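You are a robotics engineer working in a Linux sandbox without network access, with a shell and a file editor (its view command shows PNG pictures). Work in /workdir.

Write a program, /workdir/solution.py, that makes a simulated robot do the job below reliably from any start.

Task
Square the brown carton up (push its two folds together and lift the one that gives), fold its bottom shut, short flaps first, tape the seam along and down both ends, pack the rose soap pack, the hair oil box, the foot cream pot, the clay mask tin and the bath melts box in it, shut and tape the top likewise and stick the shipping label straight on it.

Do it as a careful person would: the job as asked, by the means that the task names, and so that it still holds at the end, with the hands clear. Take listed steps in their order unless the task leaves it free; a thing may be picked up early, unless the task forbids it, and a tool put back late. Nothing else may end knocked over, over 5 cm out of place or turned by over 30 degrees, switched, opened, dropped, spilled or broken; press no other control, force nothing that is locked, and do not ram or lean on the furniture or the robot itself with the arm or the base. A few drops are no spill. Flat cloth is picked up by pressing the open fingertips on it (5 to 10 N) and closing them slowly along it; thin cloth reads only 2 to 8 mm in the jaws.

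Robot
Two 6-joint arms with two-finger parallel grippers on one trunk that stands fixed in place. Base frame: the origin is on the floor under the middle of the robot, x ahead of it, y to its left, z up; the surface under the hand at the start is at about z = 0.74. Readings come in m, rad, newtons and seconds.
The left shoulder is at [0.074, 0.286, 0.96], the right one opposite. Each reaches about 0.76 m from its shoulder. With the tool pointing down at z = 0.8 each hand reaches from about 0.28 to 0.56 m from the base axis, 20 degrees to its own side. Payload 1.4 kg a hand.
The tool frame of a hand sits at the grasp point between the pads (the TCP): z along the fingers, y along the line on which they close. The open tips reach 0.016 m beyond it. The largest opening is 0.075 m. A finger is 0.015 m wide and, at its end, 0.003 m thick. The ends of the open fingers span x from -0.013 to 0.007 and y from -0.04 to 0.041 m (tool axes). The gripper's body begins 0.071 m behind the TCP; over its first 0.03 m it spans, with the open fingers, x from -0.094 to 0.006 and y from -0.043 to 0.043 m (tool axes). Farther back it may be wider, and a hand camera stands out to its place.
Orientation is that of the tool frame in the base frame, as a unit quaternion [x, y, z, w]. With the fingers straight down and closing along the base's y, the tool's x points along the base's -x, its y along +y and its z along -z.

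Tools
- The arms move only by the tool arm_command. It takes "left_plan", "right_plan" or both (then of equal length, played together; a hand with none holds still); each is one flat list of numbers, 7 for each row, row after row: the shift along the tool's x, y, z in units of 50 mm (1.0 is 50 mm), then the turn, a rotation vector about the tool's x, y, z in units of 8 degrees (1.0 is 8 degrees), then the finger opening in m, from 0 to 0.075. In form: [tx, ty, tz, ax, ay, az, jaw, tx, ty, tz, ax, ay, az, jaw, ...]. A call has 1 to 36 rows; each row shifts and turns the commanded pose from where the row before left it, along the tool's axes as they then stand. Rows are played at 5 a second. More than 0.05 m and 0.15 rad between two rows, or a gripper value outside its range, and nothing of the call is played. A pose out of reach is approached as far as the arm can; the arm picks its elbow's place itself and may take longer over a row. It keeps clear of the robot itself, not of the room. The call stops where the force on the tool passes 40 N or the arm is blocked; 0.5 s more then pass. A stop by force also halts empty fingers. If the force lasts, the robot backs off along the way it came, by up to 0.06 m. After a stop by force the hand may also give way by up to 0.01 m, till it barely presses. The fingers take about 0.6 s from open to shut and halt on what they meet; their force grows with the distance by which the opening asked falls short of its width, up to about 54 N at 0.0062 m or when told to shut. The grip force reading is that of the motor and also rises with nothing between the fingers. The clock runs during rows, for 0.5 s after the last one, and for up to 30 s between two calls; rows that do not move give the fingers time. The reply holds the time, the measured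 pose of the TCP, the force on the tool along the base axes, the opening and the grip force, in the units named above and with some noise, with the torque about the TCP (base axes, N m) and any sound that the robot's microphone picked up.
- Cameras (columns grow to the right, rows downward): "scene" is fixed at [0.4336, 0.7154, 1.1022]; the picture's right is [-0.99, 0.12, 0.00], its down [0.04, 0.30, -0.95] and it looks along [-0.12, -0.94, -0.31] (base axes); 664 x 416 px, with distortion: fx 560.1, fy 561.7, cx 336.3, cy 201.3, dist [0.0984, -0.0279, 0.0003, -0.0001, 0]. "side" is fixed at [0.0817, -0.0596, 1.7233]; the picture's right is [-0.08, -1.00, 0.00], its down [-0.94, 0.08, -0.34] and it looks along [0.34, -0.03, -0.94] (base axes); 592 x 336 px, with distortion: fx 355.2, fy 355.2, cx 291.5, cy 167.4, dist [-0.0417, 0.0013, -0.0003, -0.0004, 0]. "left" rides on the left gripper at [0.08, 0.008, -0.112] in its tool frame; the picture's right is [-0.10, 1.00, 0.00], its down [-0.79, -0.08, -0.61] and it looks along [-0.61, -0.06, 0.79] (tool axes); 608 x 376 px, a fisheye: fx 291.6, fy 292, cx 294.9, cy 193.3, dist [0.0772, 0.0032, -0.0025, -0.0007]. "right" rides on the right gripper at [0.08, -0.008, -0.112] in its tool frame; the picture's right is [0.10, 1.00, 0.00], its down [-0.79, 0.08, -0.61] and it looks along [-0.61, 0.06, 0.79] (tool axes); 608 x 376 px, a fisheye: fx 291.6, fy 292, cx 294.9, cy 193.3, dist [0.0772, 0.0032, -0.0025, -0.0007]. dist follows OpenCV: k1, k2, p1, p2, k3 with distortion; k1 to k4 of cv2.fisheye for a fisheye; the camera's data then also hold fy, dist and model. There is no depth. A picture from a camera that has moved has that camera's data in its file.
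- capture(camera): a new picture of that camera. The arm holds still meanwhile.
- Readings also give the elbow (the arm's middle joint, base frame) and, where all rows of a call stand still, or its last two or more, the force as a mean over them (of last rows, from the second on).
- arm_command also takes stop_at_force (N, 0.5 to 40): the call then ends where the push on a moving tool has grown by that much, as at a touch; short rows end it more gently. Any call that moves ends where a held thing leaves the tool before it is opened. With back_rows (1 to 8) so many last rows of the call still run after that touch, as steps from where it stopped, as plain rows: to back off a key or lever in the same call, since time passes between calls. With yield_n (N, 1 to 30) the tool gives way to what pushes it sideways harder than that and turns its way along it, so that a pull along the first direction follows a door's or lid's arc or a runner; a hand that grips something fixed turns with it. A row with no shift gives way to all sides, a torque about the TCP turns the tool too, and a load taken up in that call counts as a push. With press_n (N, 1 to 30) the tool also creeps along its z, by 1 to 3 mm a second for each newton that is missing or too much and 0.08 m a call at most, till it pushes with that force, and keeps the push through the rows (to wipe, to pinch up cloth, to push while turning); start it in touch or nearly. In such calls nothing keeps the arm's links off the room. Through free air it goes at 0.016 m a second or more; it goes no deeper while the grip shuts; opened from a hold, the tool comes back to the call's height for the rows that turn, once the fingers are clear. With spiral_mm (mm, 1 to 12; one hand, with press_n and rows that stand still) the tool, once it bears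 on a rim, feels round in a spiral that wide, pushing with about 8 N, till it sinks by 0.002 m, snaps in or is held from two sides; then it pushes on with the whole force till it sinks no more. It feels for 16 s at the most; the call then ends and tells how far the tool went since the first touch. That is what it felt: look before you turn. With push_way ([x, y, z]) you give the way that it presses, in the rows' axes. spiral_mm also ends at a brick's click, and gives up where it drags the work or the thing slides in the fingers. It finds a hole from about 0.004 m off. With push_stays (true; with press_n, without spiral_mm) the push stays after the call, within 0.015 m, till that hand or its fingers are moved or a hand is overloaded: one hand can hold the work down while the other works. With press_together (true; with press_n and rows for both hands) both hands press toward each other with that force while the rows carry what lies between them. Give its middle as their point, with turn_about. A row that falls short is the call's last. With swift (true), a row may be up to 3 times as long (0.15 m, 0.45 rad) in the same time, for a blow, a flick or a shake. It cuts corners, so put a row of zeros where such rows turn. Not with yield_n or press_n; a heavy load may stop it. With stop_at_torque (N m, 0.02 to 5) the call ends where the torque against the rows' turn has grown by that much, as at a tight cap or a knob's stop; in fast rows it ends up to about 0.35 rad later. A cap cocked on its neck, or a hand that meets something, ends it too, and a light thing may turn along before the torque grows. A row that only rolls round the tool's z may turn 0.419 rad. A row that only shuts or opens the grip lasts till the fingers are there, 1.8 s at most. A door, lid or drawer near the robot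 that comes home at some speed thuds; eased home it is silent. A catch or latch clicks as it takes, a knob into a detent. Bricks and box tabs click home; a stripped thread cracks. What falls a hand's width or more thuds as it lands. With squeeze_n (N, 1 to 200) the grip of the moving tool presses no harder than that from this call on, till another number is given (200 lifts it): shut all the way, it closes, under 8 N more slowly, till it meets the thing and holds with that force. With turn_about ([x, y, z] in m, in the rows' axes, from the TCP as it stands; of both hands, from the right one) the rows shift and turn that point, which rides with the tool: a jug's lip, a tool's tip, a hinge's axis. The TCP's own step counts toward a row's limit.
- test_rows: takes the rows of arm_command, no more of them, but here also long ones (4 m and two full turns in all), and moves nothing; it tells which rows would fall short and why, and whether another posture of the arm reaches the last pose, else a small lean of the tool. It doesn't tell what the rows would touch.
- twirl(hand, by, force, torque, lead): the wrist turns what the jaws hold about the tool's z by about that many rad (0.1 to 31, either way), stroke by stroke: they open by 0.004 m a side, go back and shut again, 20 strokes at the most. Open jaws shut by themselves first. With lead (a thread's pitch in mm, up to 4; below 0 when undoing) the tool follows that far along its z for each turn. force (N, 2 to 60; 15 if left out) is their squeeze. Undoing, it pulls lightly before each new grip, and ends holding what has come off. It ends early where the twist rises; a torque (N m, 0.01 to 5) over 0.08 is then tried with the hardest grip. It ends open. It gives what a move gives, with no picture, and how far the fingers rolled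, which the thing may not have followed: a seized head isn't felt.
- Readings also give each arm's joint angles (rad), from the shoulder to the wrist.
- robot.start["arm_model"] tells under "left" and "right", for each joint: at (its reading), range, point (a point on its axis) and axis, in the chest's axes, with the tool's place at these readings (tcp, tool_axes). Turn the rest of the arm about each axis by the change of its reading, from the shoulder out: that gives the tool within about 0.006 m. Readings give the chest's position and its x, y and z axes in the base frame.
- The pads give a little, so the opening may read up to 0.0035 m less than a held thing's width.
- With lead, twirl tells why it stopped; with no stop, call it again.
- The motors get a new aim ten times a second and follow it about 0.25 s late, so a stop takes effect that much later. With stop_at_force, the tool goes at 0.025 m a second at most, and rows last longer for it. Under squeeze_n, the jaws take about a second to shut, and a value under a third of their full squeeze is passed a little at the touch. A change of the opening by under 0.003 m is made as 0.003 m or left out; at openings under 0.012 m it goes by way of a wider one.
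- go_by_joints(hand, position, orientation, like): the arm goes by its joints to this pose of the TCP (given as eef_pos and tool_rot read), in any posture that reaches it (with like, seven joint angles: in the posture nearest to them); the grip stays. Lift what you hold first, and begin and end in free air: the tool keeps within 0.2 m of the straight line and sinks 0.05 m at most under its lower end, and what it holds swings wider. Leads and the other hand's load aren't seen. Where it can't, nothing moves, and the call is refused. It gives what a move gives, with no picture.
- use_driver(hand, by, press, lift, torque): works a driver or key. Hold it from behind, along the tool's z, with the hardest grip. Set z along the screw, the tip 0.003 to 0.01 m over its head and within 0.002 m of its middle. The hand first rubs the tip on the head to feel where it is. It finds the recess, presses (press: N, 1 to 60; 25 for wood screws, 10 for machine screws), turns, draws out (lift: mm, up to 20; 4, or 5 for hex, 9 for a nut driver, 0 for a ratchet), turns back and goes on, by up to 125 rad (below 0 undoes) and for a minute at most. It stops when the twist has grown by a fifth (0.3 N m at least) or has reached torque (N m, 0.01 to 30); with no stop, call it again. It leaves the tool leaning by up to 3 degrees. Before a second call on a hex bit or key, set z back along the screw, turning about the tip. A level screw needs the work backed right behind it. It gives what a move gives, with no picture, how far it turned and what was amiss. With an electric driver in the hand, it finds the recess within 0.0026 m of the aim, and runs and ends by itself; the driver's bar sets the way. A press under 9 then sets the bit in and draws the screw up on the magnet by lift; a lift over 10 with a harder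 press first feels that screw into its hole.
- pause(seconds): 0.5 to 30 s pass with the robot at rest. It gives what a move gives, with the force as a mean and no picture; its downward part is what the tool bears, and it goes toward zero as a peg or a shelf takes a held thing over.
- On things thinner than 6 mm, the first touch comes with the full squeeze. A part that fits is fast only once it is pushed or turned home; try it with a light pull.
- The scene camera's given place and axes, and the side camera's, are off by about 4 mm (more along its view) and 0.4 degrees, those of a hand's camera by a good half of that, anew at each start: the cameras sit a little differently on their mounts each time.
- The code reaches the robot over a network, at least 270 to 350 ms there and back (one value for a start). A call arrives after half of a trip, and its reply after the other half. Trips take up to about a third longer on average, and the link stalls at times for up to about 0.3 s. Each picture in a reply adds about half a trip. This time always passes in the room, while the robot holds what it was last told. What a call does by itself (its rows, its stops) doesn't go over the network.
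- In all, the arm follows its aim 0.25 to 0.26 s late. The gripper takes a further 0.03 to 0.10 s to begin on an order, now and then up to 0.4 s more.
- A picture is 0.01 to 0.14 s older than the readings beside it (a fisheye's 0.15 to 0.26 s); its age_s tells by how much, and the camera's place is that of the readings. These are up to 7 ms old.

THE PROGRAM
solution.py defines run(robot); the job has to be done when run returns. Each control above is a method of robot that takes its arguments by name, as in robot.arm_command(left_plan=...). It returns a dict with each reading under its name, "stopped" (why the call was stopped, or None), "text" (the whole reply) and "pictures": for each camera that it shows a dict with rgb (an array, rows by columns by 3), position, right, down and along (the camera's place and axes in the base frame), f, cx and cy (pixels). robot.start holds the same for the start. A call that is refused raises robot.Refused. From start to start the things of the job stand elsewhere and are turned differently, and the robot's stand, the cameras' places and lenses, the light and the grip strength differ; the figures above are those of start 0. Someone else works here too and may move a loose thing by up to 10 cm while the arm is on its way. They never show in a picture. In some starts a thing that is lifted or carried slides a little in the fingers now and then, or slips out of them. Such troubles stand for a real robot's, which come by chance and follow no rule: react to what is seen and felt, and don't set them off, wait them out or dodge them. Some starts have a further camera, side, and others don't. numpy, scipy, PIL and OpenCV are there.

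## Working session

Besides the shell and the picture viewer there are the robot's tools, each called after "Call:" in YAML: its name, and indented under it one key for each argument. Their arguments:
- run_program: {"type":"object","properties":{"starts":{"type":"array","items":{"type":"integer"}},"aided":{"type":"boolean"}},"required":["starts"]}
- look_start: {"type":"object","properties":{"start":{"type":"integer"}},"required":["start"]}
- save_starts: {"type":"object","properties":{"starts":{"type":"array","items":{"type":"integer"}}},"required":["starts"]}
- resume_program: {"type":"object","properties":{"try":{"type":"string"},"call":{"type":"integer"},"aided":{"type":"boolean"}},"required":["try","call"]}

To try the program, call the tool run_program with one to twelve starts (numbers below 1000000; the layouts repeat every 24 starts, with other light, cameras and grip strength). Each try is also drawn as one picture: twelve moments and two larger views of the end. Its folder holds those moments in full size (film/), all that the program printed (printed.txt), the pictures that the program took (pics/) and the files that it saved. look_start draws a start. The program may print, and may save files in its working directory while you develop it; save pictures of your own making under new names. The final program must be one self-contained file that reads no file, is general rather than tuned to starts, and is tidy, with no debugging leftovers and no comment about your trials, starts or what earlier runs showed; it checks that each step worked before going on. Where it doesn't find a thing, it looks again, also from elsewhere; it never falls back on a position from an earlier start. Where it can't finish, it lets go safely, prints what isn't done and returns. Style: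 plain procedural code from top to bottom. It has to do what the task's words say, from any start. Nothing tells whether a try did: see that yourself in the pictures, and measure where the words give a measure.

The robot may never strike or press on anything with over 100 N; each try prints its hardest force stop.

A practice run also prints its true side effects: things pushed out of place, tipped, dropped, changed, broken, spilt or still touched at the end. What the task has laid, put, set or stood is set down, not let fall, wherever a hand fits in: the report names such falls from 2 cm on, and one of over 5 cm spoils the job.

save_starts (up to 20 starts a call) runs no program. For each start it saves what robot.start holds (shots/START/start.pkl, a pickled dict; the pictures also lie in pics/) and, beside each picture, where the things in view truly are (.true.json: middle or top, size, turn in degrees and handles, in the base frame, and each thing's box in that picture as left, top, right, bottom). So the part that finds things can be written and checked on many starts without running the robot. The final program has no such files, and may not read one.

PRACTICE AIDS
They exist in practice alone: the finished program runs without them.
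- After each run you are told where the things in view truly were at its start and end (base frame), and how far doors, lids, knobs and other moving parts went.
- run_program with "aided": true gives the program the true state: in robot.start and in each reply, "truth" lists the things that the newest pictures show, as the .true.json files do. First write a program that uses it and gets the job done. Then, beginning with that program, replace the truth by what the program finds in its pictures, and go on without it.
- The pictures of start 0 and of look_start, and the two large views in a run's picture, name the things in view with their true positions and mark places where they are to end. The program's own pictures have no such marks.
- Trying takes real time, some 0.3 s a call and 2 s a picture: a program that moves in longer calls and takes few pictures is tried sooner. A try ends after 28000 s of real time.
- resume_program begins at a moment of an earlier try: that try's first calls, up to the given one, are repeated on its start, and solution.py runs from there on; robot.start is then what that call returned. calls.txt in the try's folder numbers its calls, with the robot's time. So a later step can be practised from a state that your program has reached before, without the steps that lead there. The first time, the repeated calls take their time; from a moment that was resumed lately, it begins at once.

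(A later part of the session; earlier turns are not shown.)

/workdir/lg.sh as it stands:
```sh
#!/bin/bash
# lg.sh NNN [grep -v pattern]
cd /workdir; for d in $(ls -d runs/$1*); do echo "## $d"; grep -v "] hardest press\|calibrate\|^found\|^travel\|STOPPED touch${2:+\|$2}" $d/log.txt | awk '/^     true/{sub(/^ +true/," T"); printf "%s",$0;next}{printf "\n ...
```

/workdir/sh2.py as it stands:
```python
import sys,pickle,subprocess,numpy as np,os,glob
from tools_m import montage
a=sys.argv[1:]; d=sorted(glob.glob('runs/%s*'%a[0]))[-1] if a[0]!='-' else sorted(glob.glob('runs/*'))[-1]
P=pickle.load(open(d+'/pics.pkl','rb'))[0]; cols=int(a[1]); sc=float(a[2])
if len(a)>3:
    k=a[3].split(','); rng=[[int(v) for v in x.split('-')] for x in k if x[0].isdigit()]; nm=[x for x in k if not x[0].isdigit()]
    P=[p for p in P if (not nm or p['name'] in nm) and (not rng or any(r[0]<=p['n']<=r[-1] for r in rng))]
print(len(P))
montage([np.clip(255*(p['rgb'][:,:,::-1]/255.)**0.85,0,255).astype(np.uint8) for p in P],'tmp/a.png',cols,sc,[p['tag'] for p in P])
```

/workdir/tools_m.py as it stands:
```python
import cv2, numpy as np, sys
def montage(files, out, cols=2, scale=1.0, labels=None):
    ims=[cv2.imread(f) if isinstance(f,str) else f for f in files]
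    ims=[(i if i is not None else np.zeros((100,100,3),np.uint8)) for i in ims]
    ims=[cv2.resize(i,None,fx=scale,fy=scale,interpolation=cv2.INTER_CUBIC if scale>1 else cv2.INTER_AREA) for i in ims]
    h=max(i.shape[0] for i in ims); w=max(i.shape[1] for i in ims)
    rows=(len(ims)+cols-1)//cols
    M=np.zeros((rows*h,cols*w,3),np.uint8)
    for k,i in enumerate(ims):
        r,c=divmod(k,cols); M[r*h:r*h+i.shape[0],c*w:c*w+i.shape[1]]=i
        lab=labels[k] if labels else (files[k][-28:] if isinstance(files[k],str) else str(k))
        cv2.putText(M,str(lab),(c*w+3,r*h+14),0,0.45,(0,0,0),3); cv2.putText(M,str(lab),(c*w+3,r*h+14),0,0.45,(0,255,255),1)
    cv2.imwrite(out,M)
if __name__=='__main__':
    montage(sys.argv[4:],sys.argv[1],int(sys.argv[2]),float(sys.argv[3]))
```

Call:
run_program:
  starts: [6,0,4]
  aided: true

```text
start 6: the program ran to its end; ended at 277 s after 125 calls; force stops 0; side effects: none; picture: runs/086_start6/film.png
truly, at the start (base frame, m): brown carton middle [0.525, -0.155, 0.742], turned -90.0 degrees; rose soap pack middle [0.443, 0.167, 0.754], turned 77.0 degrees; brown carton inside top [0.483, -0.155, 0.818], turned -90.0 degrees; hair oil box middle [0.535, 0.183, 0.757], turned 78.0 degrees; foot cream pot middle [0.4, -0.02, 0.759], turned -7.0 degrees; clay mask tin middle [0.543, 0.063, 0.754], turned 20.0 degrees; bath melts box middle [0.421, 0.079, 0.758], turned 4.0 degrees; shipping label middle [0.64, 0.115, 0.815], turned -90.0 degrees; purple face cloth middle [0.452, 0.385, 0.768], its own corners [[0.475, 0.497, 0.743], [0.511, 0.38, 0.745], [0.418, 0.271, 0.743], [0.516, 0.402, 0.786]], 21% lying open; brown carton left bottom flap middle [0.443, -0.125, 0.748], turned to 0.0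 degrees (shut 90.0, open 0.0); brown carton front bottom flap middle [0.439, -0.155, 0.742], turned to 0.0 degrees (shut 90.0, open 0.0); brown carton back bottom flap middle [0.439, -0.305, 0.751], turned to 0.0 degrees (shut 90.0, open 0.0); brown carton left wall middle [0.525, -0.125, 0.748], turned to 2.0 degrees (shut 90.0, open 0.0); brown carton right bottom flap middle [0.443, -0.335, 0.744], turned to -0.0 degrees (shut 90.0, open 0.0); brown carton back wall middle [0.525, -0.305, 0.751], turned to 178.0 degrees (shut 90.0, open 0.0); brown carton left top flap middle [0.607, -0.125, 0.748], turned to 0.0 degrees (shut 90.0, open 0.0)
truly, at the end (base frame, m): brown carton middle [0.527, -0.175, 0.742], turned -91.0 degrees; rose soap pack middle [0.443, 0.167, 0.754], turned 77.0 degrees; brown carton inside top [0.485, -0.175, 0.818], turned -91.0 degrees; hair oil box middle [0.535, 0.183, 0.757], turned 78.0 degrees; foot cream pot middle [0.397, -0.009, 0.759], turned -5.0 degrees; clay mask tin middle [0.543, 0.063, 0.754], turned 20.0 degrees; bath melts box middle [0.421, 0.079, 0.758], turned 4.0 degrees; shipping label middle [0.64, 0.115, 0.815], turned -90.0 degrees; brown carton right wall middle [0.526, -0.278, 0.819], turned to 92.8 degrees (shut 90.0, open 0.0); brown carton back wall middle [0.527, -0.168, 0.895], turned to 87.2 degrees (shut 90.0, open 0.0); brown carton right top flap middle [0.608, -0.279, 0.818], turned to -0.0 degrees (shut 90.0, open 0.0); brown carton right bottom flap middle [0.443, -0.278, 0.818], turned to -0.0 degrees (shut 90.0, open 0.0); brown carton back top flap middle [0.613, -0.169, 0.895], turned to 0.0 degrees (shut 90.0, open 0.0); brown carton back bottom flap middle [0.441, -0.167, 0.895], turned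 to 0.0 degrees (shut 90.0, open 0.0); brown carton left wall middle [0.528, -0.065, 0.819], turned to 92.8 degrees (shut 90.0, open 0.0); brown carton left bottom flap middle [0.446, -0.064, 0.819], turned to 0.6 degrees (shut 90.0, open 0.0)
truly, parts that move: brown carton left bottom flap turns from 90 (shut) to 0 (open) degrees: 0 at the start, 0 to 0.6 on the way, 0.6 at the end; brown carton front bottom flap turns from 90 (shut) to 0 (open) degrees: 0 at the start, 0 to 0.2 on the way, 0.2 at the end; brown carton back bottom flap turns from 90 (shut) to 0 (open) degrees: 0 at the start, 0 to 0 on the way, 0 at the end; brown carton left wall turns from 90 (shut) to 0 (open) degrees: 2 at the start, 2 to 121.7 on the way, 92.8 at the end; brown carton right bottom flap turns from 90 (shut) to 0 (open) degrees: -0 at the start, -0 to -0 on the way, -0 at the end; brown carton back wall turns from 90 (shut) to 0 (open) degrees: 178 at the start, 45 to 178 on the way, 87.2 at the end; brown carton left top flap turns from 90 (shut) to 0 (open) degrees: 0 at the start, 0 to 0 on the way, 0 at the end; brown carton right wall turns from 90 (shut) to 0 (open) degrees: 2 at the start, 2 to 135 on the way, 92.8 at the end
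The carton is packed, sealed and labelled.

start 0: the program ran to its end; ended at 279 s after 127 calls; force stops 0; side effects: none; picture: runs/086_start0/film.png
truly, at the start (base frame, m): brown carton middle [0.355, -0.184, 0.742], turned -65.0 degrees; rose soap pack middle [0.277, 0.166, 0.754], turned -105.0 degrees; brown carton inside top [0.316, -0.201, 0.818], turned -65.0 degrees; hair oil box middle [0.352, 0.128, 0.757], turned -99.0 degrees; foot cream pot middle [0.267, -0.01, 0.759], turned 115.0 degrees; clay mask tin middle [0.46, -0.009, 0.754], turned 36.0 degrees; bath melts box middle [0.569, -0.179, 0.758], turned -163.0 degrees; shipping label middle [0.459, 0.178, 0.815], turned -87.0 degrees; brown carton left wall middle [0.342, -0.156, 0.748], turned to 2.0 degrees (shut 90.0, open 0.0); brown carton left bottom flap middle [0.267, -0.191, 0.748], turned to 0.0 degrees (shut 90.0, open 0.0); brown carton front bottom flap middle [0.276, -0.22, 0.742], turned to 0.0 degrees (shut 90.0, open 0.0); brown carton left top flap middle [0.417, -0.122, 0.748], turned to 0.0 degrees (shut 90.0, open 0.0); brown carton back wall middle [0.418, -0.32, 0.751], turned to 178.0 degrees (shut 90.0, open 0.0); brown carton front top flap middle [0.433, -0.147, 0.742], turned to 0.0 degrees (shut 90.0, open 0.0); brown carton back bottom flap middle [0.339, -0.356, 0.751], turned to 0.0 degrees (shut 90.0, open 0.0); brown carton back top flap middle [0.496, -0.283, 0.751], turned to 0.0 degrees (shut 90.0, open 0.0)
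truly, at the end (base frame, m): brown carton middle [0.36, -0.218, 0.742], turned -71.0 degrees; rose soap pack middle [0.277, 0.166, 0.754], turned -105.0 degrees; hair oil box middle [0.352, 0.128, 0.757], turned -99.0 degrees; foot cream pot middle [0.267, -0.01, 0.759], turned 115.0 degrees; clay mask tin middle [0.46, -0.009, 0.754], turned 36.0 degrees; bath melts box middle [0.569, -0.179, 0.758], turned -163.0 degrees; shipping label middle [0.459, 0.178, 0.815], turned -87.0 degrees; brown carton left wall middle [0.324, -0.114, 0.819], turned to 92.5 degrees (shut 90.0, open 0.0); brown carton left top flap middle [0.402, -0.088, 0.819], turned to 1.3 degrees (shut 90.0, open 0.0); brown carton left bottom flap middle [0.246, -0.141, 0.819], turned to 0.0 degrees (shut 90.0, open 0.0); brown carton back wall middle [0.358, -0.212, 0.895], turned to 87.5 degrees (shut 90.0, open 0.0); brown carton back top flap middle [0.439, -0.184, 0.895], turned to 0.0 degrees (shut 90.0, open 0.0); brown carton right wall middle [0.394, -0.316, 0.819], turned to 92.5 degrees (shut 90.0, open 0.0); brown carton right top flap middle [0.471, -0.289, 0.819], turned to -0.0 degrees (shut 90.0, open 0.0); brown carton back bottom flap middle [0.276, -0.24, 0.895], turned to 0.0 degrees (shut 90.0, open 0.0); brown carton right bottom flap middle [0.316, -0.343, 0.819], turned to -0.0 degrees (shut 90.0, open 0.0)
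truly, parts that move: brown carton left wall turns from 90 (shut) to 0 (open) degrees: 2 at the start, 2 to 135 on the way, 92.5 at the end; brown carton left bottom flap turns from 90 (shut) to 0 (open) degrees: 0 at the start, 0 to 0 on the way, 0 at the end; brown carton front bottom flap turns from 90 (shut) to 0 (open) degrees: 0 at the start, 0 to 0 on the way, 0 at the end; brown carton left top flap turns from 90 (shut) to 0 (open) degrees: 0 at the start, 0 to 1.4 on the way, 1.3 at the end; brown carton back wall turns from 90 (shut) to 0 (open) degrees: 178 at the start, 45 to 178 on the way, 87.5 at the end; brown carton front top flap turns from 90 (shut) to 0 (open) degrees: 0 at the start, 0 to 0 on the way, 0 at the end; brown carton back bottom flap turns from 90 (shut) to 0 (open) degrees: 0 at the start, 0 to 0 on the way, 0 at the end; brown carton back top flap turns from 90 (shut) to 0 (open) degrees: 0 at the start, 0 to 0 on the way, 0 at the end
The carton is packed, sealed and labelled.

start 4: the program ran to its end; ended at 201 s after 74 calls; force stops 0; side effects: none; picture: runs/086_start4/film.png
truly, at the start (base frame, m): brown carton middle [0.425, -0.255, 0.742], turned -90.0 degrees; rose soap pack middle [0.322, 0.071, 0.754], turned 162.0 degrees; brown carton inside top [0.383, -0.255, 0.818], turned -90.0 degrees; hair oil box middle [0.45, 0.06, 0.757], turned 96.0 degrees; foot cream pot middle [0.307, -0.035, 0.759], turned 71.0 degrees; clay mask tin middle [0.439, -0.099, 0.754], turned 64.0 degrees; bath melts box middle [0.675, -0.049, 0.758], turned -158.0 degrees; shipping label middle [0.54, 0.015, 0.815], turned -90.0 degrees; brown carton left bottom flap middle [0.343, -0.225, 0.748], turned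 to 0.0 degrees (shut 90.0, open 0.0); brown carton front bottom flap middle [0.339, -0.255, 0.742], turned to 0.0 degrees (shut 90.0, open 0.0); purple face cloth middle [0.352, 0.284, 0.768], its own corners [[0.375, 0.397, 0.743], [0.411, 0.28, 0.745], [0.318, 0.17, 0.743], [0.416, 0.302, 0.786]], 21% lying open; brown carton left wall middle [0.425, -0.225, 0.748], turned to 2.0 degrees (shut 90.0, open 0.0); brown carton back bottom flap middle [0.339, -0.405, 0.751], turned to 0.0 degrees (shut 90.0, open 0.0); brown carton right bottom flap middle [0.343, -0.435, 0.744], turned to -0.0 degrees (shut 90.0, open 0.0); brown carton back wall middle [0.425, -0.405, 0.751], turned to 178.0 degrees (shut 90.0, open 0.0); brown carton left top flap middle [0.507, -0.225, 0.748], turned to 0.0 degrees (shut 90.0, open 0.0)
truly, at the end (base frame, m): brown carton middle [0.425, -0.255, 0.742], turned -90.0 degrees; rose soap pack middle [0.322, 0.071, 0.754], turned 162.0 degrees; brown carton inside top [0.383, -0.255, 0.818], turned -90.0 degrees; hair oil box middle [0.45, 0.06, 0.757], turned 96.0 degrees; foot cream pot middle [0.307, -0.035, 0.759], turned 71.0 degrees; clay mask tin middle [0.439, -0.099, 0.754], turned 64.0 degrees; bath melts box middle [0.675, -0.049, 0.758], turned -158.0 degrees; shipping label middle [0.54, 0.015, 0.815], turned -90.0 degrees; label feeder middle [0.566, 0.015, 0.777], turned -90.0 degrees; brown carton left top flap middle [0.507, -0.225, 0.748], turned to 0.0 degrees (shut 90.0, open 0.0); leaflet middle [0.769, -0.32, 0.873], turned -90.0 degrees; brown carton front top flap middle [0.511, -0.255, 0.742], turned to 0.0 degrees (shut 90.0, open 0.0); purple face cloth middle [0.352, 0.284, 0.768], its own corners [[0.375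, 0.397, 0.743], [0.411, 0.28, 0.745], [0.318, 0.17, 0.743], [0.416, 0.302, 0.786]], 21% lying open; brown carton left wall middle [0.425, -0.225, 0.748], turned to 2.0 degrees (shut 90.0, open 0.0); blue sleep shorts middle [0.607, 0.256, 0.772], its own corners (two of the hem, then the upper outer ends) [[0.655, 0.216, 0.741], [0.635, 0.326, 0.741], [0.658, 0.343, 0.766], [0.698, 0.213, 0.745]], the middle of its top edge [0.615, 0.341, 0.785], 19% lying open; brown carton left bottom flap middle [0.343, -0.225, 0.748], turned to 0.0 degrees (shut 90.0, open 0.0)
truly, parts that move: brown carton left bottom flap turns from 90 (shut) to 0 (open) degrees: 0 at the start, 0 to 0 on the way, 0 at the end; brown carton front bottom flap turns from 90 (shut) to 0 (open) degrees: 0 at the start, 0 to 0 on the way, 0 at the end; brown carton left wall turns from 90 (shut) to 0 (open) degrees: 2 at the start, 2 to 2 on the way, 2 at the end; brown carton back bottom flap turns from 90 (shut) to 0 (open) degrees: 0 at the start, 0 to 0 on the way, 0 at the end; brown carton right bottom flap turns from 90 (shut) to 0 (open) degrees: -0 at the start, -0 to -0 on the way, -0 at the end; brown carton back wall turns from 90 (shut) to 0 (open) degrees: 178 at the start, 178 to 178 on the way, 178 at the end; brown carton left top flap turns from 90 (shut) to 0 (open) degrees: 0 at the start, 0 to 0 on the way, 0 at the end; brown carton front top flap turns from 90 (shut) to 0 (open) degrees: 0 at the start, 0 to 0 on the way, 0 at the end
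Not done: bring the goods within reach, square the carton up.
```

```bash
cd /workdir; for s in 6 0 4; do W=200 ./lg.sh 086_start$s "choose" | sed -n '/== crack/,$p'; done
```

```text
== crack2 at call 83 t=215 
 seen [ 0.526 -0.146 -90.181 18.71 ] 0.77 err 0 2 yaw -0.2 sh 18
 shift 0.04
[93] start t=229 | l 510 -23 756 F -2 2 1 w0.0 | r 527 -406 786 F 0 0 0 w0.0 T [0.526, -0.148, 0.742] -90.0 tilt 0 sh 18
[95] 18 t=230 | l 508 -23 754 F -4 2 4 w0.0 | r 526 -395 783 F 3 -2 -1 w0.0 T [0.526, -0.141, 0.742] -91.0 tilt 0 sh 17
[97] 30 t=232 | l 508 -23 754 F 0 1 4 w0.0 | r 531 -382 812 F 3 -1 -2 w0.0 T [0.527, -0.138, 0.743] -90.0 tilt 1 sh 26
[99] 45 t=234 | l 508 -23 754 F 0 1 4 w0.0 | r 533 -358 846 F 4 -2 -2 w0.0 T [0.527, -0.138, 0.742] -89.0 tilt 0 sh 43
[101] 60 t=236 | l 508 -23 754 F 0 0 3 w0.0 | r 532 -330 870 F 0 -3 -1 w0.0 T [0.526, -0.138, 0.742] -89.0 tilt 0 sh 57
[103] 75 t=238 | l 508 -23 754 F 0 1 3 w0.0 | r 530 -293 888 F -3 -3 0 w0.0 T [0.526, -0.139, 0.742] -89.0 tilt 0 sh 74
[105] 85 t=240 | l 508 -23 754 F 0 1 3 w0.0 | r 531 -267 894 F -5 -2 2 w0.0 T [0.527, -0.139, 0.743] -89.0 tilt 1 sh 84
[107] shifted t=242 | l 511 -67 761 F -7 7 1 w0.0 | r 528 -314 894 F 4 -1 5 w0.0 T [0.527, -0.182, 0.745] -90.0 tilt 2 sh 84
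[109] 97 t=245 | l 511 -67 761 F -5 5 0 w0.0 | r 529 -274 894 F -5 -2 4 w0.0 T [0.527, -0.182, 0.746] -90.0 tilt 2 sh 100
[111] 97 t=246 | l 511 -67 761 F -5 6 1 w0.0 | r 529 -273 892 F -4 -3 10 w0.0 T [0.527, -0.183, 0.746] -90.0 tilt 2 sh 101
[113] 107 t=248 | l 512 -44 780 F 6 -2 -3 w0.0 | r 529 -242 879 F -3 -4 5 w0.0 T [0.528, -0.185, 0.756] -90.0 tilt 8 sh 121
[116] 120 t=253 | l 513 110 942 F 2 0 -1 w0.0 | r 526 -215 866 F -4 -4 1 w0.0 T [0.526, -0.178, 0.742] -91.0 tilt 0 sh 124
[118] 134 t=255 | l 513 110 942 F 2 0 -2 w0.0 | r 527 -191 849 F -4 -4 2 w0.0 T [0.527, -0.176, 0.742] -91.0 tilt 0 sh 135
 seen [ 0.528 -0.176 -90.855 92.387] 0.79 err 1 -1 yaw 0.1 sh 92
== 2 at call 125 t=275 square the carton up

== crack2 at call 87 t=220 
 seen [ 0.353 -0.178 -64.282 18.183] 0.74 err 0 1 yaw -0.3 sh 17
 shift 0
[97] start t=234 | l 320 -55 754 F -2 4 8 w0.0 | r 464 -414 778 F 2 -2 -1 w0.0 T [0.353, -0.179, 0.742] -64.0 tilt 0 sh 17
 [99] left hand out of reach, approached as far as the arm can: row 1 (row 1: the arm would meet the robot's body; short by 0.005 m and 0.035 rad)
[99] 18 t=236 | l 319 -55 754 F -3 5 8 w0.0 | r 458 -404 777 F 4 -2 -1 w0.0 T [0.351, -0.175, 0.742] -64.0 tilt 0 sh 17
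[101] 30 t=238 | l 319 -56 754 F -2 5 7 w0.0 | r 453 -393 809 F 4 -2 0 w0.0 T [0.348, -0.169, 0.743] -65.0 tilt 1 sh 24
[103] 45 t=240 | l 319 -56 754 F -3 6 6 w0.0 | r 444 -373 842 F 4 -3 0 w0.0 T [0.348, -0.169, 0.743] -65.0 tilt 0 sh 39
[105] 60 t=242 | l 319 -56 754 F -4 3 7 w0.0 | r 433 -350 866 F 4 -2 0 w0.0 T [0.348, -0.17, 0.742] -65.0 tilt 0 sh 54
[107] 75 t=244 | l 319 -56 754 F -3 4 8 w0.0 | r 417 -319 886 F 3 -1 2 w0.0 T [0.348, -0.17, 0.742] -65.0 tilt 0 sh 69
[109] 85 t=246 | l 319 -56 754 F -2 3 8 w0.0 | r 408 -298 893 F 3 -2 4 w0.0 T [0.349, -0.171, 0.743] -65.0 tilt 0 sh 78
[111] 97 t=248 | l 319 -56 754 F -2 4 6 w0.0 | r 395 -269 896 F 0 -2 6 w0.0 T [0.349, -0.171, 0.743] -65.0 tilt 1 sh 91
[113] 97 t=249 | l 319 -56 754 F -3 4 5 w0.0 | r 394 -269 896 F 1 0 12 w0.0 T [0.349, -0.171, 0.743] -65.0 tilt 1 sh 91
 [115] left hand out of reach, approached as far as the arm can: row 1 (row 1: the arm would meet the robot's body; short by 0.006 m and 0.017 rad)
[115] 107 t=251 | l 319 -56 754 F -2 3 6 w0.0 | r 391 -263 895 F 0 -1 13 w0.0 T [0.349, -0.171, 0.743] -65.0 tilt 1 sh 93
 [117] left hand out of reach, approached as far as the arm can: row 1 (row 1: the arm would meet the robot's body; short by 0.024 m and 0.0 rad)
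[118] 120 t=254 | l 319 -56 754 F -2 6 4 w0.0 | r 356 -222 871 F 4 -13 2 w0.0 T [0.352, -0.213, 0.755] -71.0 tilt 7 sh 135
[120] 134 t=256 | l 319 -56 754 F -3 11 5 w0.0 | r 348 -217 872 F 8 -23 6 w0.0 T [0.345, -0.214, 0.755] -73.0 tilt 7 sh 135
 seen [ 0.354 -0.201 -71.676 86.002] 0.53 err -6 17 yaw -0.7 sh 92
== 2 at call 127 t=277 square the carton up
```

```bash
cd /workdir; W=200 N=30 ./lg.sh 086_start4; grep "choose left stop\|robot's body" runs/086_start0/log.txt | cut -c1-200;  grep -h "robot's body" runs/08[0-5]*/log.txt | wc -l; cat off.py | head -60
```

```text
## runs/086_start4

choose left viewing [ 0. 0. 35.] ease 0.033
choose left viewing [ 0. 0. 35.] ease 0.033
choose right viewing [ 0. 0. 35.] ease 0.029
== 0 at call 57 t=165 find the things
gather bath melts box 0.015 drag_good ('right', array([ 0.61 , -0.113, 20.926]))
 seen bath melts box [ 0.673 -0.05 21.88 ] 0.69 err -2 -1 yaw -0.1
[65] dragged t=191 | l 241 421 1029 F 1 0 0 w75.1 | r 579 -130 761 F 5 2 -2 w0.0
 seen bath melts box [ 0.667 -0.059 29.364] 0.22 err -8 -10 yaw 7.4
 seen bath melts box [ 0.676 -0.049 22.581] 0.72 err 1 0 yaw 0.6
gather bath melts box 0.017 drag_good ('right', array([ 0.612, -0.113, 22.581]))
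 seen bath melts box [ 0.672 -0.049 203.936] 0.73 err -3 0 yaw 1.9
 UNREACHABLE right [ 25. 87. 14. 122. 104. 168.] -2.61
TROUBLE [73] a place is out of reach of the right arm T [0.425, -0.255, 0.742] -90.0 tilt 0 sh 2

   [49] left hand out of reach, approached as far as the arm can: row 10 (row 10: the arm would meet the robot's body; short by 0.024 m and 0.07 rad)
   [51] left hand out of reach, approached as far as the arm can: row 2 (row 2: the arm would meet the robot's body; short by 0.006 m and 0.017 rad)
   [53] left hand out of reach, approached as far as the arm can: row 1 (row 1: the arm would meet the robot's body; short by 0.008 m and 0.0 rad)
choose left stop_poses [15.    0.02 34.  ] ease 0.013
choose left stop_poses [15.    0.02 30.  ] ease 0.013
   [99] left hand out of reach, approached as far as the arm can: row 1 (row 1: the arm would meet the robot's body; short by 0.005 m and 0.035 rad)
   [115] left hand out of reach, approached as far as the arm can: row 1 (row 1: the arm would meet the robot's body; short by 0.006 m and 0.017 rad)
   [117] left hand out of reach, approached as far as the arm can: row 1 (row 1: the arm would meet the robot's body; short by 0.024 m and 0.0 rad)
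64
import sys,glob; sys.path[:0]=['/workdir','/workdir/tmp']
import lib; from lib import *; from fake import Fake; import model; from tools_m import montage
D['stdout']=1
def loadrun(k):
    d=sorted(glob.glob('runs/%s*'%k))[-1]; P,s=pickle.load(open(d+'/pics.pkl','rb')); n=int(d.split('start')[1]); S.clear(); S.update(s); S['shape']=globals().get(S.get('shape')); S['robot']=Fake(n%24); S['fault']=dict.fromkeys(HANDS,USUAL_FAULT) if k.startswith('045') else S['fault']; return [develop(p) for p in P],n
def overlay(pic,blocks,cover=(),s=1,im=None):
    if im is None: im=cv2.resize(pic['rgb'][:,:,::-1],None,fx=s,fy=s,interpolation=cv2.INTER_CUBIC); e=cv2.resize(cv2.morphologyEx(pic['free'],cv2.MORPH_GRADIENT,np.ones((2,2))),im.shape[1::-1]); im[e>0]=(255,255,0)
    m=edge_marks(pic,blocks,cover)
    for p in (project(pic,mark_points(blocks,m))+0.5)*s-0.5: cv2.circle(im,tuple(np.round(p*8).astype(int).tolist()),10,(0,0,255),-1,cv2.LINE_AA,3)
    return im
def prep(n):
    P,s=pickle.load(open('tmp/prep%d.pkl'%n,'rb')); S.clear(); S.update(s); S['robot']=Fake(n%24); return P
def crops(pics,c,B,k,w=140,h=110,s=2,cover=()):
    sc=[in_view(p,c+grid([-.04,0,.04],[-.04,.04],[0]))[1].mean()**3/np.linalg.norm(p['eye']-c) for p in pics]; out=[]
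    for i in np.argsort(sc)[::-1][:k]:
        p=pics[i]; x,y=project(p,c[None])[0].astype(int); x0=np.clip(x-w,0,p['rgb'].shape[1]-2*w); y0=np.clip(y-h,0,p['rgb'].shape[0]-2*h); out.append(overlay(p,B,cover,s=s)[s*y0:s*(y0+2*h),s*x0:s*(x0+2*w)])
    return out
def ortho(pics,z=TABLE,x=(0.1,0.95),y=(-0.8,0.6),r=0.0025):
    xs=np.arange(x[1],x[0],-r); ys=np.arange(y[1],y[0],-r); P=np.stack([*np.meshgrid(xs,ys,indexing='ij'),np.full((len(xs),len(ys)),z)],-1); st=[]
    for p in pics:
        (a,b),s=in_view(p,P); im=p['rgb'][a,b].astype(np.float32); im[~s]=np.nan; st.append(im)
    import warnings; warnings.simplefilter('ignore'); im=np.nan_to_num(np.nanmedian(st,0))[:,:,::-1].astype(np.uint8).copy()
    for v in np.arange(0.1,1,0.1): cv2.line(im,(0,int((x[1]-v)/r)),(12,int((x[1]-v)/r)),(0,0,255))
    return im
```

```bash
cd /workdir; cat src/p9f_pack.py
```

```text
# ---------------------------------------------------------------------- packing

SLOTS = {"rose soap pack": (0.053, 0.031), "hair oil box": (-0.046, 0.038),
         "foot cream pot": (-0.065, -0.03), "clay mask tin": (-0.004, -0.028),
         "bath melts box": (0.061, -0.033)}
FLOOR = TABLE + 0.009


def spreader(k, angle, reach=0.055):
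    """Shut fingers on the inner face of a short flap."""
    hand, R = ("left", from_left(24)) if k == LEFT else ("right", from_near(8))
    middle, inward = hinge(k)
    normal = cos(angle) * inward - sin(angle) * Z
    point = middle + reach * (sin(angle) * inward + cos(angle) * Z) + 0.003 * normal
    return reaching(hand, point, R, (0.007 * (k == LEFT), 0), -4 * (angle < 0) * normal)


def near_flap_grip(angle, reach=0.055):
    u, v = axes()
    along = cos(angle) * Z + sin(angle) * v
    return frame(hinge(NEAR)[0] + 0.04 * u + reach * along, pointing(-along, -u))


def spread_long_flaps():
    """With the far flap in the left hand, bend both long flaps outward."""
    def bend(*parts):
        move([turned(held, hinge(FAR)[0], axes()[0], -40 * part) for part in parts],
             [near_flap_grip(-16 * part) for part in parts], step=0.012)

    held = turned(S["aim"]["left"], hinge(FAR)[0], axes()[0], -flap_angles()[FAR])
    travel("right", near_flap_grip(flap_angles()[NEAR], 0.12), 0.05, exact=False)
    go("right", near_flap_grip(flap_angles()[NEAR]))
    grip("right", 0.0)
    bend(0.33, 0.67, 1)
    #D show("long spread"); tru()
    wait(5)
    bend(0.55)
    grip("right", 0.03)
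    move(right=near_flap_grip(-9, 0.13))
    let_flap_go()
    see_flaps(HANDS, near=(-16, 0), far=(-30, -6))


def spread_short_flaps():
    """Bend the short flaps outward, to make room for a hand in the carton."""
    approach(lambda: {"left": spreader(LEFT, 8, 0.12), "right": spreader(RIGHT, 8, 0.12)}, 0.0)
    move(spreader(LEFT, 15), spreader(RIGHT, 15))
    settle(*HANDS)
    move(*[[spreader(k, angle) for angle in range(0, -65, -16)] for k in (LEFT, RIGHT)], step=0.012)
    #D show("spread"); tru()
    wait(5)
    move(*[[spreader(k, -45), spreader(k, -15, 0.07), spreader(k, -10, 0.13)] for k in (LEFT, RIGHT)])
    see_flaps(HANDS, left=(-62, -14), right=(-62, -14))


def hold_of(name, spin, lean, short=0.0):
    """The hand on a good, in the good's frame: turned about it, leaning, and short of its middle."""
    height = GOODS[name][0][2]
    low = max(0.3 * height, 0.008 + 0.008 * abs(sin(lean)))
    tip = np.array([(0.62 * height - low) * np.tan(np.radians(lean)) - short, 0, low])
    return flat(0, 0, spin) @ tip_at(tip, pointing(sin(lean) * X - cos(lean) * Z, -X))


def spins_of(name):
    (length, _, _), is_round, _ = GOODS[name]
    return range(0, 360, 20 if is_round else 90 if length < 0.06 else 180)


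def span_of(name, hold):
    """How wide a good is between the jaws."""
    (length, across, _), is_round, _ = GOODS[name]
    return length if is_round else np.abs(hold[:2, 1]) @ [length, across]


def good_balls(name, hold):
    (length, across, height), is_round, _ = GOODS[name]
    x, y = (length - height) / 2, (across - height) / 2
    middles = ring(0, 0, height / 2, x, y, 6) if is_round else grid([-x, 0, x], [-y, y], [height / 2])
    return put(inverse(hold), np.c_[middles, np.full(6, height / 2)])


def hover(T, rise=0.06):
    return shifted(T, rise * Z - 0.3 * rise * T[..., :3, 2])


def taking_ease(hand, name, places, holds, opening=None):
    """How comfortably a hand takes a good from each place (x, y, yaw) with each hold."""
    poses = flat(*np.transpose(places), TABLE)[:, None] @ np.array(holds)
    poses = np.stack([poses, hover(poses)], -3)
    q, room = joints_for(hand, poses)
    score = 0.2 * room.min(-1)
    some = score > -0.01
    if some.any():
        opening = min(OPEN, GOODS[name][0][1] + 0.02) if opening is None else opening
        gaps = clearance(hand, q[some], opening, (name, "table", "arm")).min(-1)
        cameras = apply(poses[some][:, 0], [0.085, 0, -0.119])[:, 2] - 0.022 - TABLE
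        score[some] = np.min([score[some], gaps, cameras], 0)
    return score


def in_slot(name, lean, rise=0.0):
    """The right hand with a good in the carton, leaning toward the nearer end and the nearer side."""
    s, t = SLOTS[name]
    T = flat(*at(s, t, 0)[:2], S["places"]["carton"][2], FLOOR + 0.005 + rise)
    T = T @ frame(R=turn(X, 12 * np.sign(t)) @ turn(Z, 180 * (s < 0))) @ hold_of(name, 0, lean)
    return T if rise < 0.15 else reaching("right", apply(T, 0.016 * Z), T[:3, :3])


def slot_leans(name):
    """The least and the greatest lean with which the right hand fits in."""
    leans = np.arange(-12, 41, 4)
    poses = [[in_slot(name, lean, rise) for rise in (0.008, 0.04, 0.08, 0.11)] for lean in leans]
    score = ease("right", poses, GOODS[name][0][1] + 0.004, ("arm", "table", *GOODS)).min(1)
    return leans[score > min(0.004, score.max() - 0.002)][[0, -1]]


def holds_for(name, leans, spins=None):
    return [hold_of(name, spin, lean) for lean in leans for spin in spins or spins_of(name)]


def any_holds(name):
    """All holds on a good, the better ones first."""
    holds = holds_for(name, (15, 0, 30, 40, 47))
    if GOODS[name][1]:
        return holds
    return [hold_of(name, spin + skew, lean, short) for short in (0, 0.21 * GOODS[name][0][0])
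            for skew in (0, 12, -12) for lean in (15, 0, 30, 40, 47) for spin in spins_of(name)]


def best_ease(hand, name, holds):
    return taking_ease(hand, name, [S["places"][name]], holds).max()


def free_spots(name, hands, leans, margin):
    """Free places for a good, and how comfortably some hand could take it from there."""
    spots = grid(np.arange(S["edge"] + 0.06, 0.6, 0.025), np.arange(-0.3, 0.23, 0.025))
    balls = np.c_[spots, np.full((len(spots), 2), [TABLE + 0.03, np.hypot(*GOODS[name][0][:2]) / 2])]
    spots = spots[(block_gap(balls[:, None], all_but(name)) > 0.012)
                  & (block_gap(balls[:, None], S["things"]["carton"]) > margin)]
    places = np.array([(*spot, yaw) for spot in spots for yaw in range(0, 360, 30)]).reshape(-1, 3)
    holds = holds_for(name, leans, [0])
    rating = np.max([taking_ease(hand, name, places, holds).max(1) for hand in hands], 0)
    rating = rating.reshape(len(spots), *((12, 1) if GOODS[name][1] else (2, 6)))
    return places, np.broadcast_to(rating.max(1, keepdims=True), rating.shape).ravel()


def plan_shift(name, places, rating, holds, opening=None):
    """How comfortably a good can be brought to one of some rated places, and how: hand, hold, place."""
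    rating = np.minimum(rating, 0.02) - 0.005 * np.hypot(*(places - S["places"][name])[:, :2].T)
    best = (-1.0, None)
    for hand in HANDS:
        taking = taking_ease(hand, name, [S["places"][name]], holds, opening)[0].clip(max=0.018)
        taking -= 0.004 * np.arange(len(holds)) / len(holds)
        for k in np.argsort(-taking)[:10]:
            some = rating > best[0] + 0.001
            if taking[k] > best[0] + 0.001 and some.any():
                score = taking_ease(hand, name, places[some], [holds[k]], opening)[:, 0]
                score = np.minimum(score, rating[some])
                if min(score.max(), taking[k]) > best[0]:
                    best = min(score.max(), taking[k]), (hand, holds[k], places[some][score.argmax()])
    return best


def plan_drag(name):
    """As plan_shift, for a fingertip that draws a good over the table to where it can be gripped."""
    here, top = S["places"][name], GOODS[name][0][2]
    ways = np.vstack([ring(0, 0, 0, far, far, 16) for far in (0.035, 0.06, 0.09)])
    ways = ways[here[0] + ways[:, 0] > S["edge"] + 0.05]
    passing = flat(*(here + np.linspace(0.4, 1, 4)[:, None, None] * ways).T, TABLE)
    places = here + ways[block_gap(put(passing, good_balls(name, np.eye(4))), all_but(name)).min(1) > 0.004]
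    if not len(places):
        return -1.0, None
    rating = np.max([taking_ease(hand, name, places, any_holds(name)).max(1) for hand in HANDS], 0)
    holds = [flat(0, 0, spin) @ tip_at((top + 0.005) * Z, pointing(sin(lean) * X - cos(lean) * Z, -X) @ turn(Z, roll))
             for roll in (0, 60, -60) for lean in (25, 45, 58) for spin in range(0, 360, 20)]
    return plan_shift(name, places, rating, holds, 0.0)


def plan_bringing(name, spots):
    """A shift of a good to one of some spots or, if that is too tight, a drag: ease, step and how."""
    score, how = plan_shift(name, *spots, any_holds(name))
    if score < 0:
        dragged, way = plan_drag(name)
        if dragged > score + 0.002:
            return dragged, drag_good, way
    return score, shift_good, how


def plan_gathering(name):
    """The step that a good needs now, if it would be hard to reach beside the open carton."""
    things, place = dict(S["things"]), S["places"]["carton"]
    S["lower"] = (90, 90, 90, 90)
    future = standing(*work_place(0.42, 0.08), 90, -8, -40, -22, -40)
    S["things"] = {key: things[key] for key in things if key not in GOODS} | {"carton": future}
    spots = None
    if max(best_ease(hand, name, any_holds(name)) for hand in HANDS) < 0.008:
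        S["things"] = things | {"carton": future + flat_carton(*place[:3])}
        spots = free_spots(name, HANDS, (15, 35), 0.045)
    S["things"], S["lower"] = things, (0, 0, 0, 0)
    return plan_bringing(name, spots) if spots else (0.0, None, None)


def packing_holds(name):
    least, most = slot_leans(name)
    return holds_for(name, (*np.linspace(least, most, 3)[[1, 0, 2]], most + 6, least - 6))


def plan_packing(name):
    """How comfortably a good can be taken for packing, and the step that it needs first."""
    best = best_ease("right", name, packing_holds(name)), None, None
    if best[0] < 0.008:
        other = plan_bringing(name, free_spots(name, ["right"], slot_leans(name), 0.03))
        if other[0] > best[0] + 0.002:
            return other
    return best


def take_good(hand, name, holds):
    """Pick a good up with the best of some holds, and tell which."""
    chosen = []

    def hovers():
        score = np.minimum(taking_ease(hand, name, [S["places"][name]], holds)[0], 0.012)
        chosen[:] = [holds[np.argmax(score - 0.004 * np.arange(len(holds)) / len(holds))]]
        return {hand: hover(flat(*S["places"][name], TABLE) @ chosen[0], 0.07)}

    for _ in range(3):
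        approach(hovers, OPEN, name)
        hovers()
        hold = chosen[0]
        T = flat(*S["places"][name], TABLE) @ hold
        S["jaw"][hand] = min(OPEN, span_of(name, hold) + 0.024)
        go(hand, hover(T, 0.04))
        go(hand, T, step=0.015)
        grip(hand, 0.0, 25)
        if min(abs(width(hand) + 0.001 - size) for size in GOODS[name][0]) < 0.006:
            del S["things"][name]
            S["load"] = name, hand, hold
            carry(hand, good_balls(name, hold), 0.8)
            move(**{hand: hover(T, 0.07)})
            return hold
        grip(hand, OPEN)
        move(**{hand: hover(T, 0.07)})
    raise Failed("the %s cannot be gripped" % name)


def set_down(hand, T, wider):
    """Lower what is held till it stands, near a pose, and open the fingers by some more."""
    go(hand, shifted(T, 0.012 * Z), step=0.015)
    for _ in range(2):
        if pose(hand)[2, 3] > T[2, 3] + 0.003:
            feel(hand, (T[2, 3] - 0.008 - pose(hand)[2, 3]) * Z, 8)
    #D log("   off", np.round(1000 * (pose(hand) - T)[:3, 3]))
    S["load"] = None
    carry(hand)
    grip(hand, min(OPEN, width(hand) + wider))


def lay_good(name, hand, hold, place):
    T = flat(*place, TABLE) @ hold
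    travel(hand, hover(T, 0.06), exact=False)
    set_down(hand, T, 0.02)
    remember(name, place + [0, 0, 0 if GOODS[name][1] else wrap(heading(hold @ frame(R=turn(Z, 90))), 90)])
    move(**{hand: hover(T, 0.07)})


def shift_good(name, hand, hold, place):
    park(OTHER[hand])
    take_good(hand, name, [hold])
    lay_good(name, hand, hold, place)


def drag_good(name, hand, hold, place):
    way = place - S["places"][name]
    hold = shifted(hold, turn(Z, -place[2]) @ unit(way) * -0.22 * GOODS[name][0][1])
    park(OTHER[hand])
    approach(lambda: {hand: hover(flat(*S["places"][name], TABLE) @ hold)}, 0.0, name)
    T = flat(*S["places"][name], TABLE) @ hold
    go(hand, shifted(T, 0.006 * Z))
    tip = apply(T, 0.016 * Z)
    move(**{hand: [loaded(hand, T, -8 * Z, tip),
                   loaded(hand, shifted(T, way), 3 * unit(way) - 8 * Z, tip + way)]}, step=0.008)
    #D show("dragged")
    move(**{hand: [shifted(T, way + 0.01 * Z), hover(shifted(T, way))]})
    remember(name, S["places"][name] + way)
    see_thing(name, hand)


def gather_goods():
    """Bring the goods that the standing carton would cut off to better places."""
    for name in sorted(GOODS, key=lambda name: -S["places"][name][0]):
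        for _ in range(3):
            score, step, how = plan_gathering(name)
            #D step and log("gather", name, "%.3f" % score, step.__name__, how and (how[0], how[2]))
            if not how or score < 0:
                break
            step(name, *how)


def open_for_packing():
    if S["shape"] is lying:
        stand_up(*work_place(0.42, 0.08))
    else:
        travel("left", long_flap_grip(FAR, flap_angles()[FAR], 0.07), 0.04, exact=False)
        go("left", long_flap_grip(FAR, flap_angles()[FAR]))
        grip("left", 0.0)
    spread_long_flaps()
    spread_short_flaps()


def fell_in(name):
    """Whether a good that was lost over the open carton is gone from the table."""
    s, t, _ = apply(inverse(flat(*S["places"]["carton"][:3])), S["places"][name] * [1, 1, 0])
    if abs(s) > HALF_LENGTH + 0.04 or abs(t) > HALF_WIDTH + 0.02:
        return False
    try:
        see_thing(name)
    except Failed:
        del S["things"][name]
    return name not in S["things"]


def pack_good(name):
    if name not in S["things"] or fell_in(name):
        return
    for _ in range(4):
        score, step, how = plan_packing(name)
        #D log("pack", name, slot_leans(name), "%.3f" % score, how and (step.__name__, how[0], how[2]))
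        if score < -0.006:
            raise Failed("the %s is out of reach" % name)
        if not how:
            break
        step(name, *how)
    park("left")
    hold = take_good("right", name, packing_holds(name))
    lean = -np.degrees(np.arcsin(hold[2, 0]))
    lean = np.clip(lean, *slot_leans(name))
    travel("right", in_slot(name, lean, 0.19), exact=False)
    see_carton("right")
    go("right", in_slot(name, lean, 0.18))
    go("right", [in_slot(name, lean, rise) for rise in (0.11, 0.055)])
    T = in_slot(name, lean)
    if width("right") < 0.02:
        raise Slipped("the %s has left the fingers" % name)
    set_down("right", T, 0.008)
    move(right=[shifted(T, -0.035 * T[:3, 2]), *[in_slot(name, lean, rise) for rise in (0.07, 0.11, 0.18)]])
    #D tru("right"); log("     good", good_truth(name))
```

```bash
cd /workdir; python3 sh2.py 086_start4 3 0.8 right,58-73; cat src/p6_things.py; grep -n "" runs/086_start4/calls.txt | sed -n 58,75p | cut -c1-150
```

```text
3
# ------------------------------------------------------ the things of the job

# Colours are lists of (tone over that of the table, spread).
CARD = [((-0.4, 0.125, 0.155), (0.7, 0.055, 0.11))]
WOOD = [((-0.1, 0, 0.02), (0.45, 0.05, 0.08))]
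TEAL = [((-0.6, -0.62, -0.14), (0.6, 0.2, 0.1))]
TAPE = [((-0.5, 0.25, 0.4), (0.6, 0.1, 0.16))]
PAPER = [((0.28, -0.07, -0.16), (0.5, 0.06, 0.09))]
SLATE = [((-1.2, -0.11, -0.2), (0.4, 0.07, 0.1))]
# Size, whether round, and colours.
GOODS = {
    "rose soap pack": ((0.078, 0.05, 0.028), False, [((0.1, 0.07, -0.17), (0.6, 0.06, 0.07)),
                                                     ((-0.7, 0.45, -0.25), (0.6, 0.2, 0.12))]),
    "hair oil box": ((0.092, 0.034, 0.034), False, [((-0.2, 0.1, 0.5), (0.7, 0.08, 0.14))]),
    "foot cream pot": ((0.05, 0.05, 0.038), True, [((0.3, -0.07, -0.18), (0.4, 0.06, 0.09))]),
    "clay mask tin": ((0.054, 0.054, 0.028), True, [((-0.5, -0.39, 0.08), (0.6, 0.12, 0.13))]),
    "bath melts box": ((0.056, 0.046, 0.036), False, [((-0.4, -0.22, -0.39), (0.8, 0.07, 0.11))])}
GUN_HEIGHT = TABLE + 0.03


def lying_frame(x, y, yaw, shear):
    """The middle of a carton whose near wall lies on the table at (x, y)."""
    middle = HALF_WIDTH * np.array([cos(shear), 0, sin(shear)]) + BOARD * Z
    return flat(x, y, yaw, TABLE) @ frame(middle, turn(X, 90))


def flat_carton(x, y, yaw):
    """Two layers of board, each of a short and a long panel with their flaps."""
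    blocks = []
    for start, end, low, slope in ((-0.105, 0.105, 0, 0), (0.105, 0.255, 0, 2),
                                   (-0.105, 0.045, 0.004, 2), (0.045, 0.255, 0.009, 0)):
        panel = flat(x, y, yaw, TABLE) @ frame([start, 0, low], turn(Y, -slope))
        reach = HALF_HEIGHT + FLAP - 0.002 * slope
        blocks.append(block((0, end - start), (-reach, reach), (0, BOARD), panel))
    return blocks


def good_blocks(name, x, y, yaw, z=TABLE):
    (length, across, height), is_round, _ = GOODS[name]
    return [block((-length / 2, length / 2), (-across / 2, across / 2), (0, height),
                  flat(x, y, yaw, z), is_round)]


def feeder_blocks(x, y, yaw):
    """The label at (x, y), with its length along the heading, and the feeder under it."""
    T = flat(x, y, yaw, TABLE)
    return [block((-0.057, 0.057), (-0.038, 0.038), (0.0748, 0.0754), T),
            block((-0.022, 0.085), (-0.06, 0.06), (0, 0.074), T)]


def gun_blocks(x, y, yaw):
    """Roll, handle and roller of the tape gun that lies with its roller at (x, y)."""
    T = flat(x, y, yaw, GUN_HEIGHT)
    return [block((-0.157, -0.049), (0.006, 0.114), (-0.024, 0.024), T, True),
            block((-0.29, -0.163), (0.0205, 0.0425), (-0.016, 0.018), T),
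            block((-0.012, 0.012), (-0.012, 0.012), (-0.024, 0.024), T, True)]


def card_blocks(x, y, yaw):
    """The instruction card that leans at the back of the table, and the room behind it."""
    T = flat(x, y, yaw, TABLE)
    return [block((0, 0.003), (-0.21, 0.21), (0, 0.3), T @ frame(R=turn(Y, 27))),
            block((0.03, 0.3), (-0.21, 0.21), (0, 0.04), T)]


def ring(x, y, z, along, across, n=10):
    angles = np.arange(n) * 360 / n
    return np.c_[x + along * cos(angles), y + across * sin(angles), np.full(n, z)]


def look_of(name):
    """A thing's shape, its coloured parts, and the headings (from, to, step) it may have."""
    if name == "carton":
        return flat_carton, [(filling(flat_carton(0, 0, 0)[2:]), CARD, 1)], (-130, -45, 12)
    if name == "card":
        before = np.vstack([grid([-0.02], np.linspace(-0.2, 0.2, 7), [TABLE]),
                            grid([0, 0.03], [-0.24, 0.24], [TABLE])])
        return (lambda x, y, yaw: card_blocks(x, y, yaw)[:1],
                [(filling(card_blocks(0, 0, 0)[:1], 5), PAPER, 0.7), (before, WOOD, 0.3)],
                (-30, 31, 10))
    if name == "gun":
        top = GUN_HEIGHT + 0.024
        return gun_blocks, [(filling(gun_blocks(0, 0, 0)[1:2], 3), TEAL, 0.4),
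                            (ring(-0.103, 0.06, top, 0.022, 0.022, 6), TEAL, 0.3),
                            (ring(-0.103, 0.06, top, 0.046, 0.046), TAPE, 0.3)], (-50, 70, 10)
    if name == "label":
        label, feeder = feeder_blocks(0, 0, 0)
        return (lambda x, y, yaw: feeder_blocks(x, y, yaw)[:1],
                [(filling([label]), PAPER, 0.5), (filling([feeder], 3), SLATE + PAPER, 0.3),
                 (ring(0.03, 0, TABLE + 0.02, 0.05, 0.05), SLATE, 0.2)], (-60, 70, 15))
    (length, across, height), is_round, colours = GOODS[name]
    around = ring(0, 0, TABLE, 0.6 * length + 0.025, 0.6 * across + 0.025)
    return (lambda x, y, yaw: good_blocks(name, x, y, yaw),
            [(filling(good_blocks(name, 0, 0, 0), 3), colours, 0.65), (around, WOOD, 0.35)],
            (0, 1, 0) if is_round else (0, 180, 30))


def locate(name, pics, xs, ys, count=3):
    """The best place of a thing within ranges of x and y, and how well it fits there."""
    shape, parts, (first, last, step) = look_of(name)
    cover = [b for other, some in S["things"].items() if other != name for b in some]
    pitch = 0.02 if name in GOODS else 0.03
    places = grid(np.arange(*xs, pitch), np.arange(*ys, pitch), np.arange(first, last, step or 1))
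    middle = np.mean([T[:3, 3] for T, _, _ in shape(0, 0, 0)], 0)
    taken = block_gap(put(flat(*places.T), np.array([[*middle, 0.015]])), cover) < 0
    places, best = places[~taken | taken.all()], (-1.0, None)
    starts = search(pics, parts, places, (pitch, pitch, step), count)
    if last == 180:
        (x, y, yaw), colour = starts[0]
        starts += [((x + along * cos(yaw), y + along * sin(yaw), yaw + more), colour)
                   for along, more in ((0, -22), (0, 22), (0, 90), (0.012, 0), (-0.012, 0))]
    for place, colour in starts:
        place, share, _ = fit(pics, shape, place, (0.015, 0.015, step or 0.01), cover,
                              (12, 8, 5, 3, 2.5))
        best = max(best, (min(colour, 0.4) * 2.5 * share, place), key=lambda each: each[0])
    return best[1], best[0]


def table_edge(pics):
    """How far ahead the table begins."""
    xs = np.arange(0.1, 0.5, 0.004)
    lines = grid(xs, np.arange(-0.5, 0.15, 0.02), [TABLE]).reshape(len(xs), -1, 3)
    wood = colour_scores(pics, [likeness(pic, WOOD) for pic in pics], lines)
    return xs[np.argmax(wood[4:] - wood[:-4] + 0.5 * wood[4:] - xs[:-4] - wood[:-4]) + 2]


def table_side(pics):
    """How far to the right the table reaches beyond the tape gun."""
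    x, y, _ = S["places"]["gun"]
    ys = y - np.arange(0, 0.24, 0.004)
    lines = grid(ys, x + np.arange(-0.2, 0.3, 0.02), [TABLE])[:, [1, 0, 2]].reshape(len(ys), -1, 3)
    wood = colour_scores(pics, [likeness(pic, WOOD) for pic in pics], lines)
    return ys[np.argmax(wood[:-4] - wood[4:]) + 2]


def remember(name, place):
    whole = {"label": feeder_blocks, "card": card_blocks}.get(name, look_of(name)[0])
    S["places"][name], S["things"][name] = place, whole(*place)


58:58 181.5 s arm_command
59:59 181.8 s capture
60:60 182.2 s capture
61:61 182.7 s capture
62:62 184.4 s arm_command
63:63 185.7 s arm_command
64:64 186.9 s arm_command
65:65 191.3 s arm_command
66:66 193.3 s arm_command
67:67 193.6 s capture
68:68 194.1 s capture
69:69 194.6 s capture
70:70 198.4 s arm_command
71:71 198.8 s capture
72:72 199.2 s capture
73:73 199.7 s capture
74:74 200.3 s capture
```

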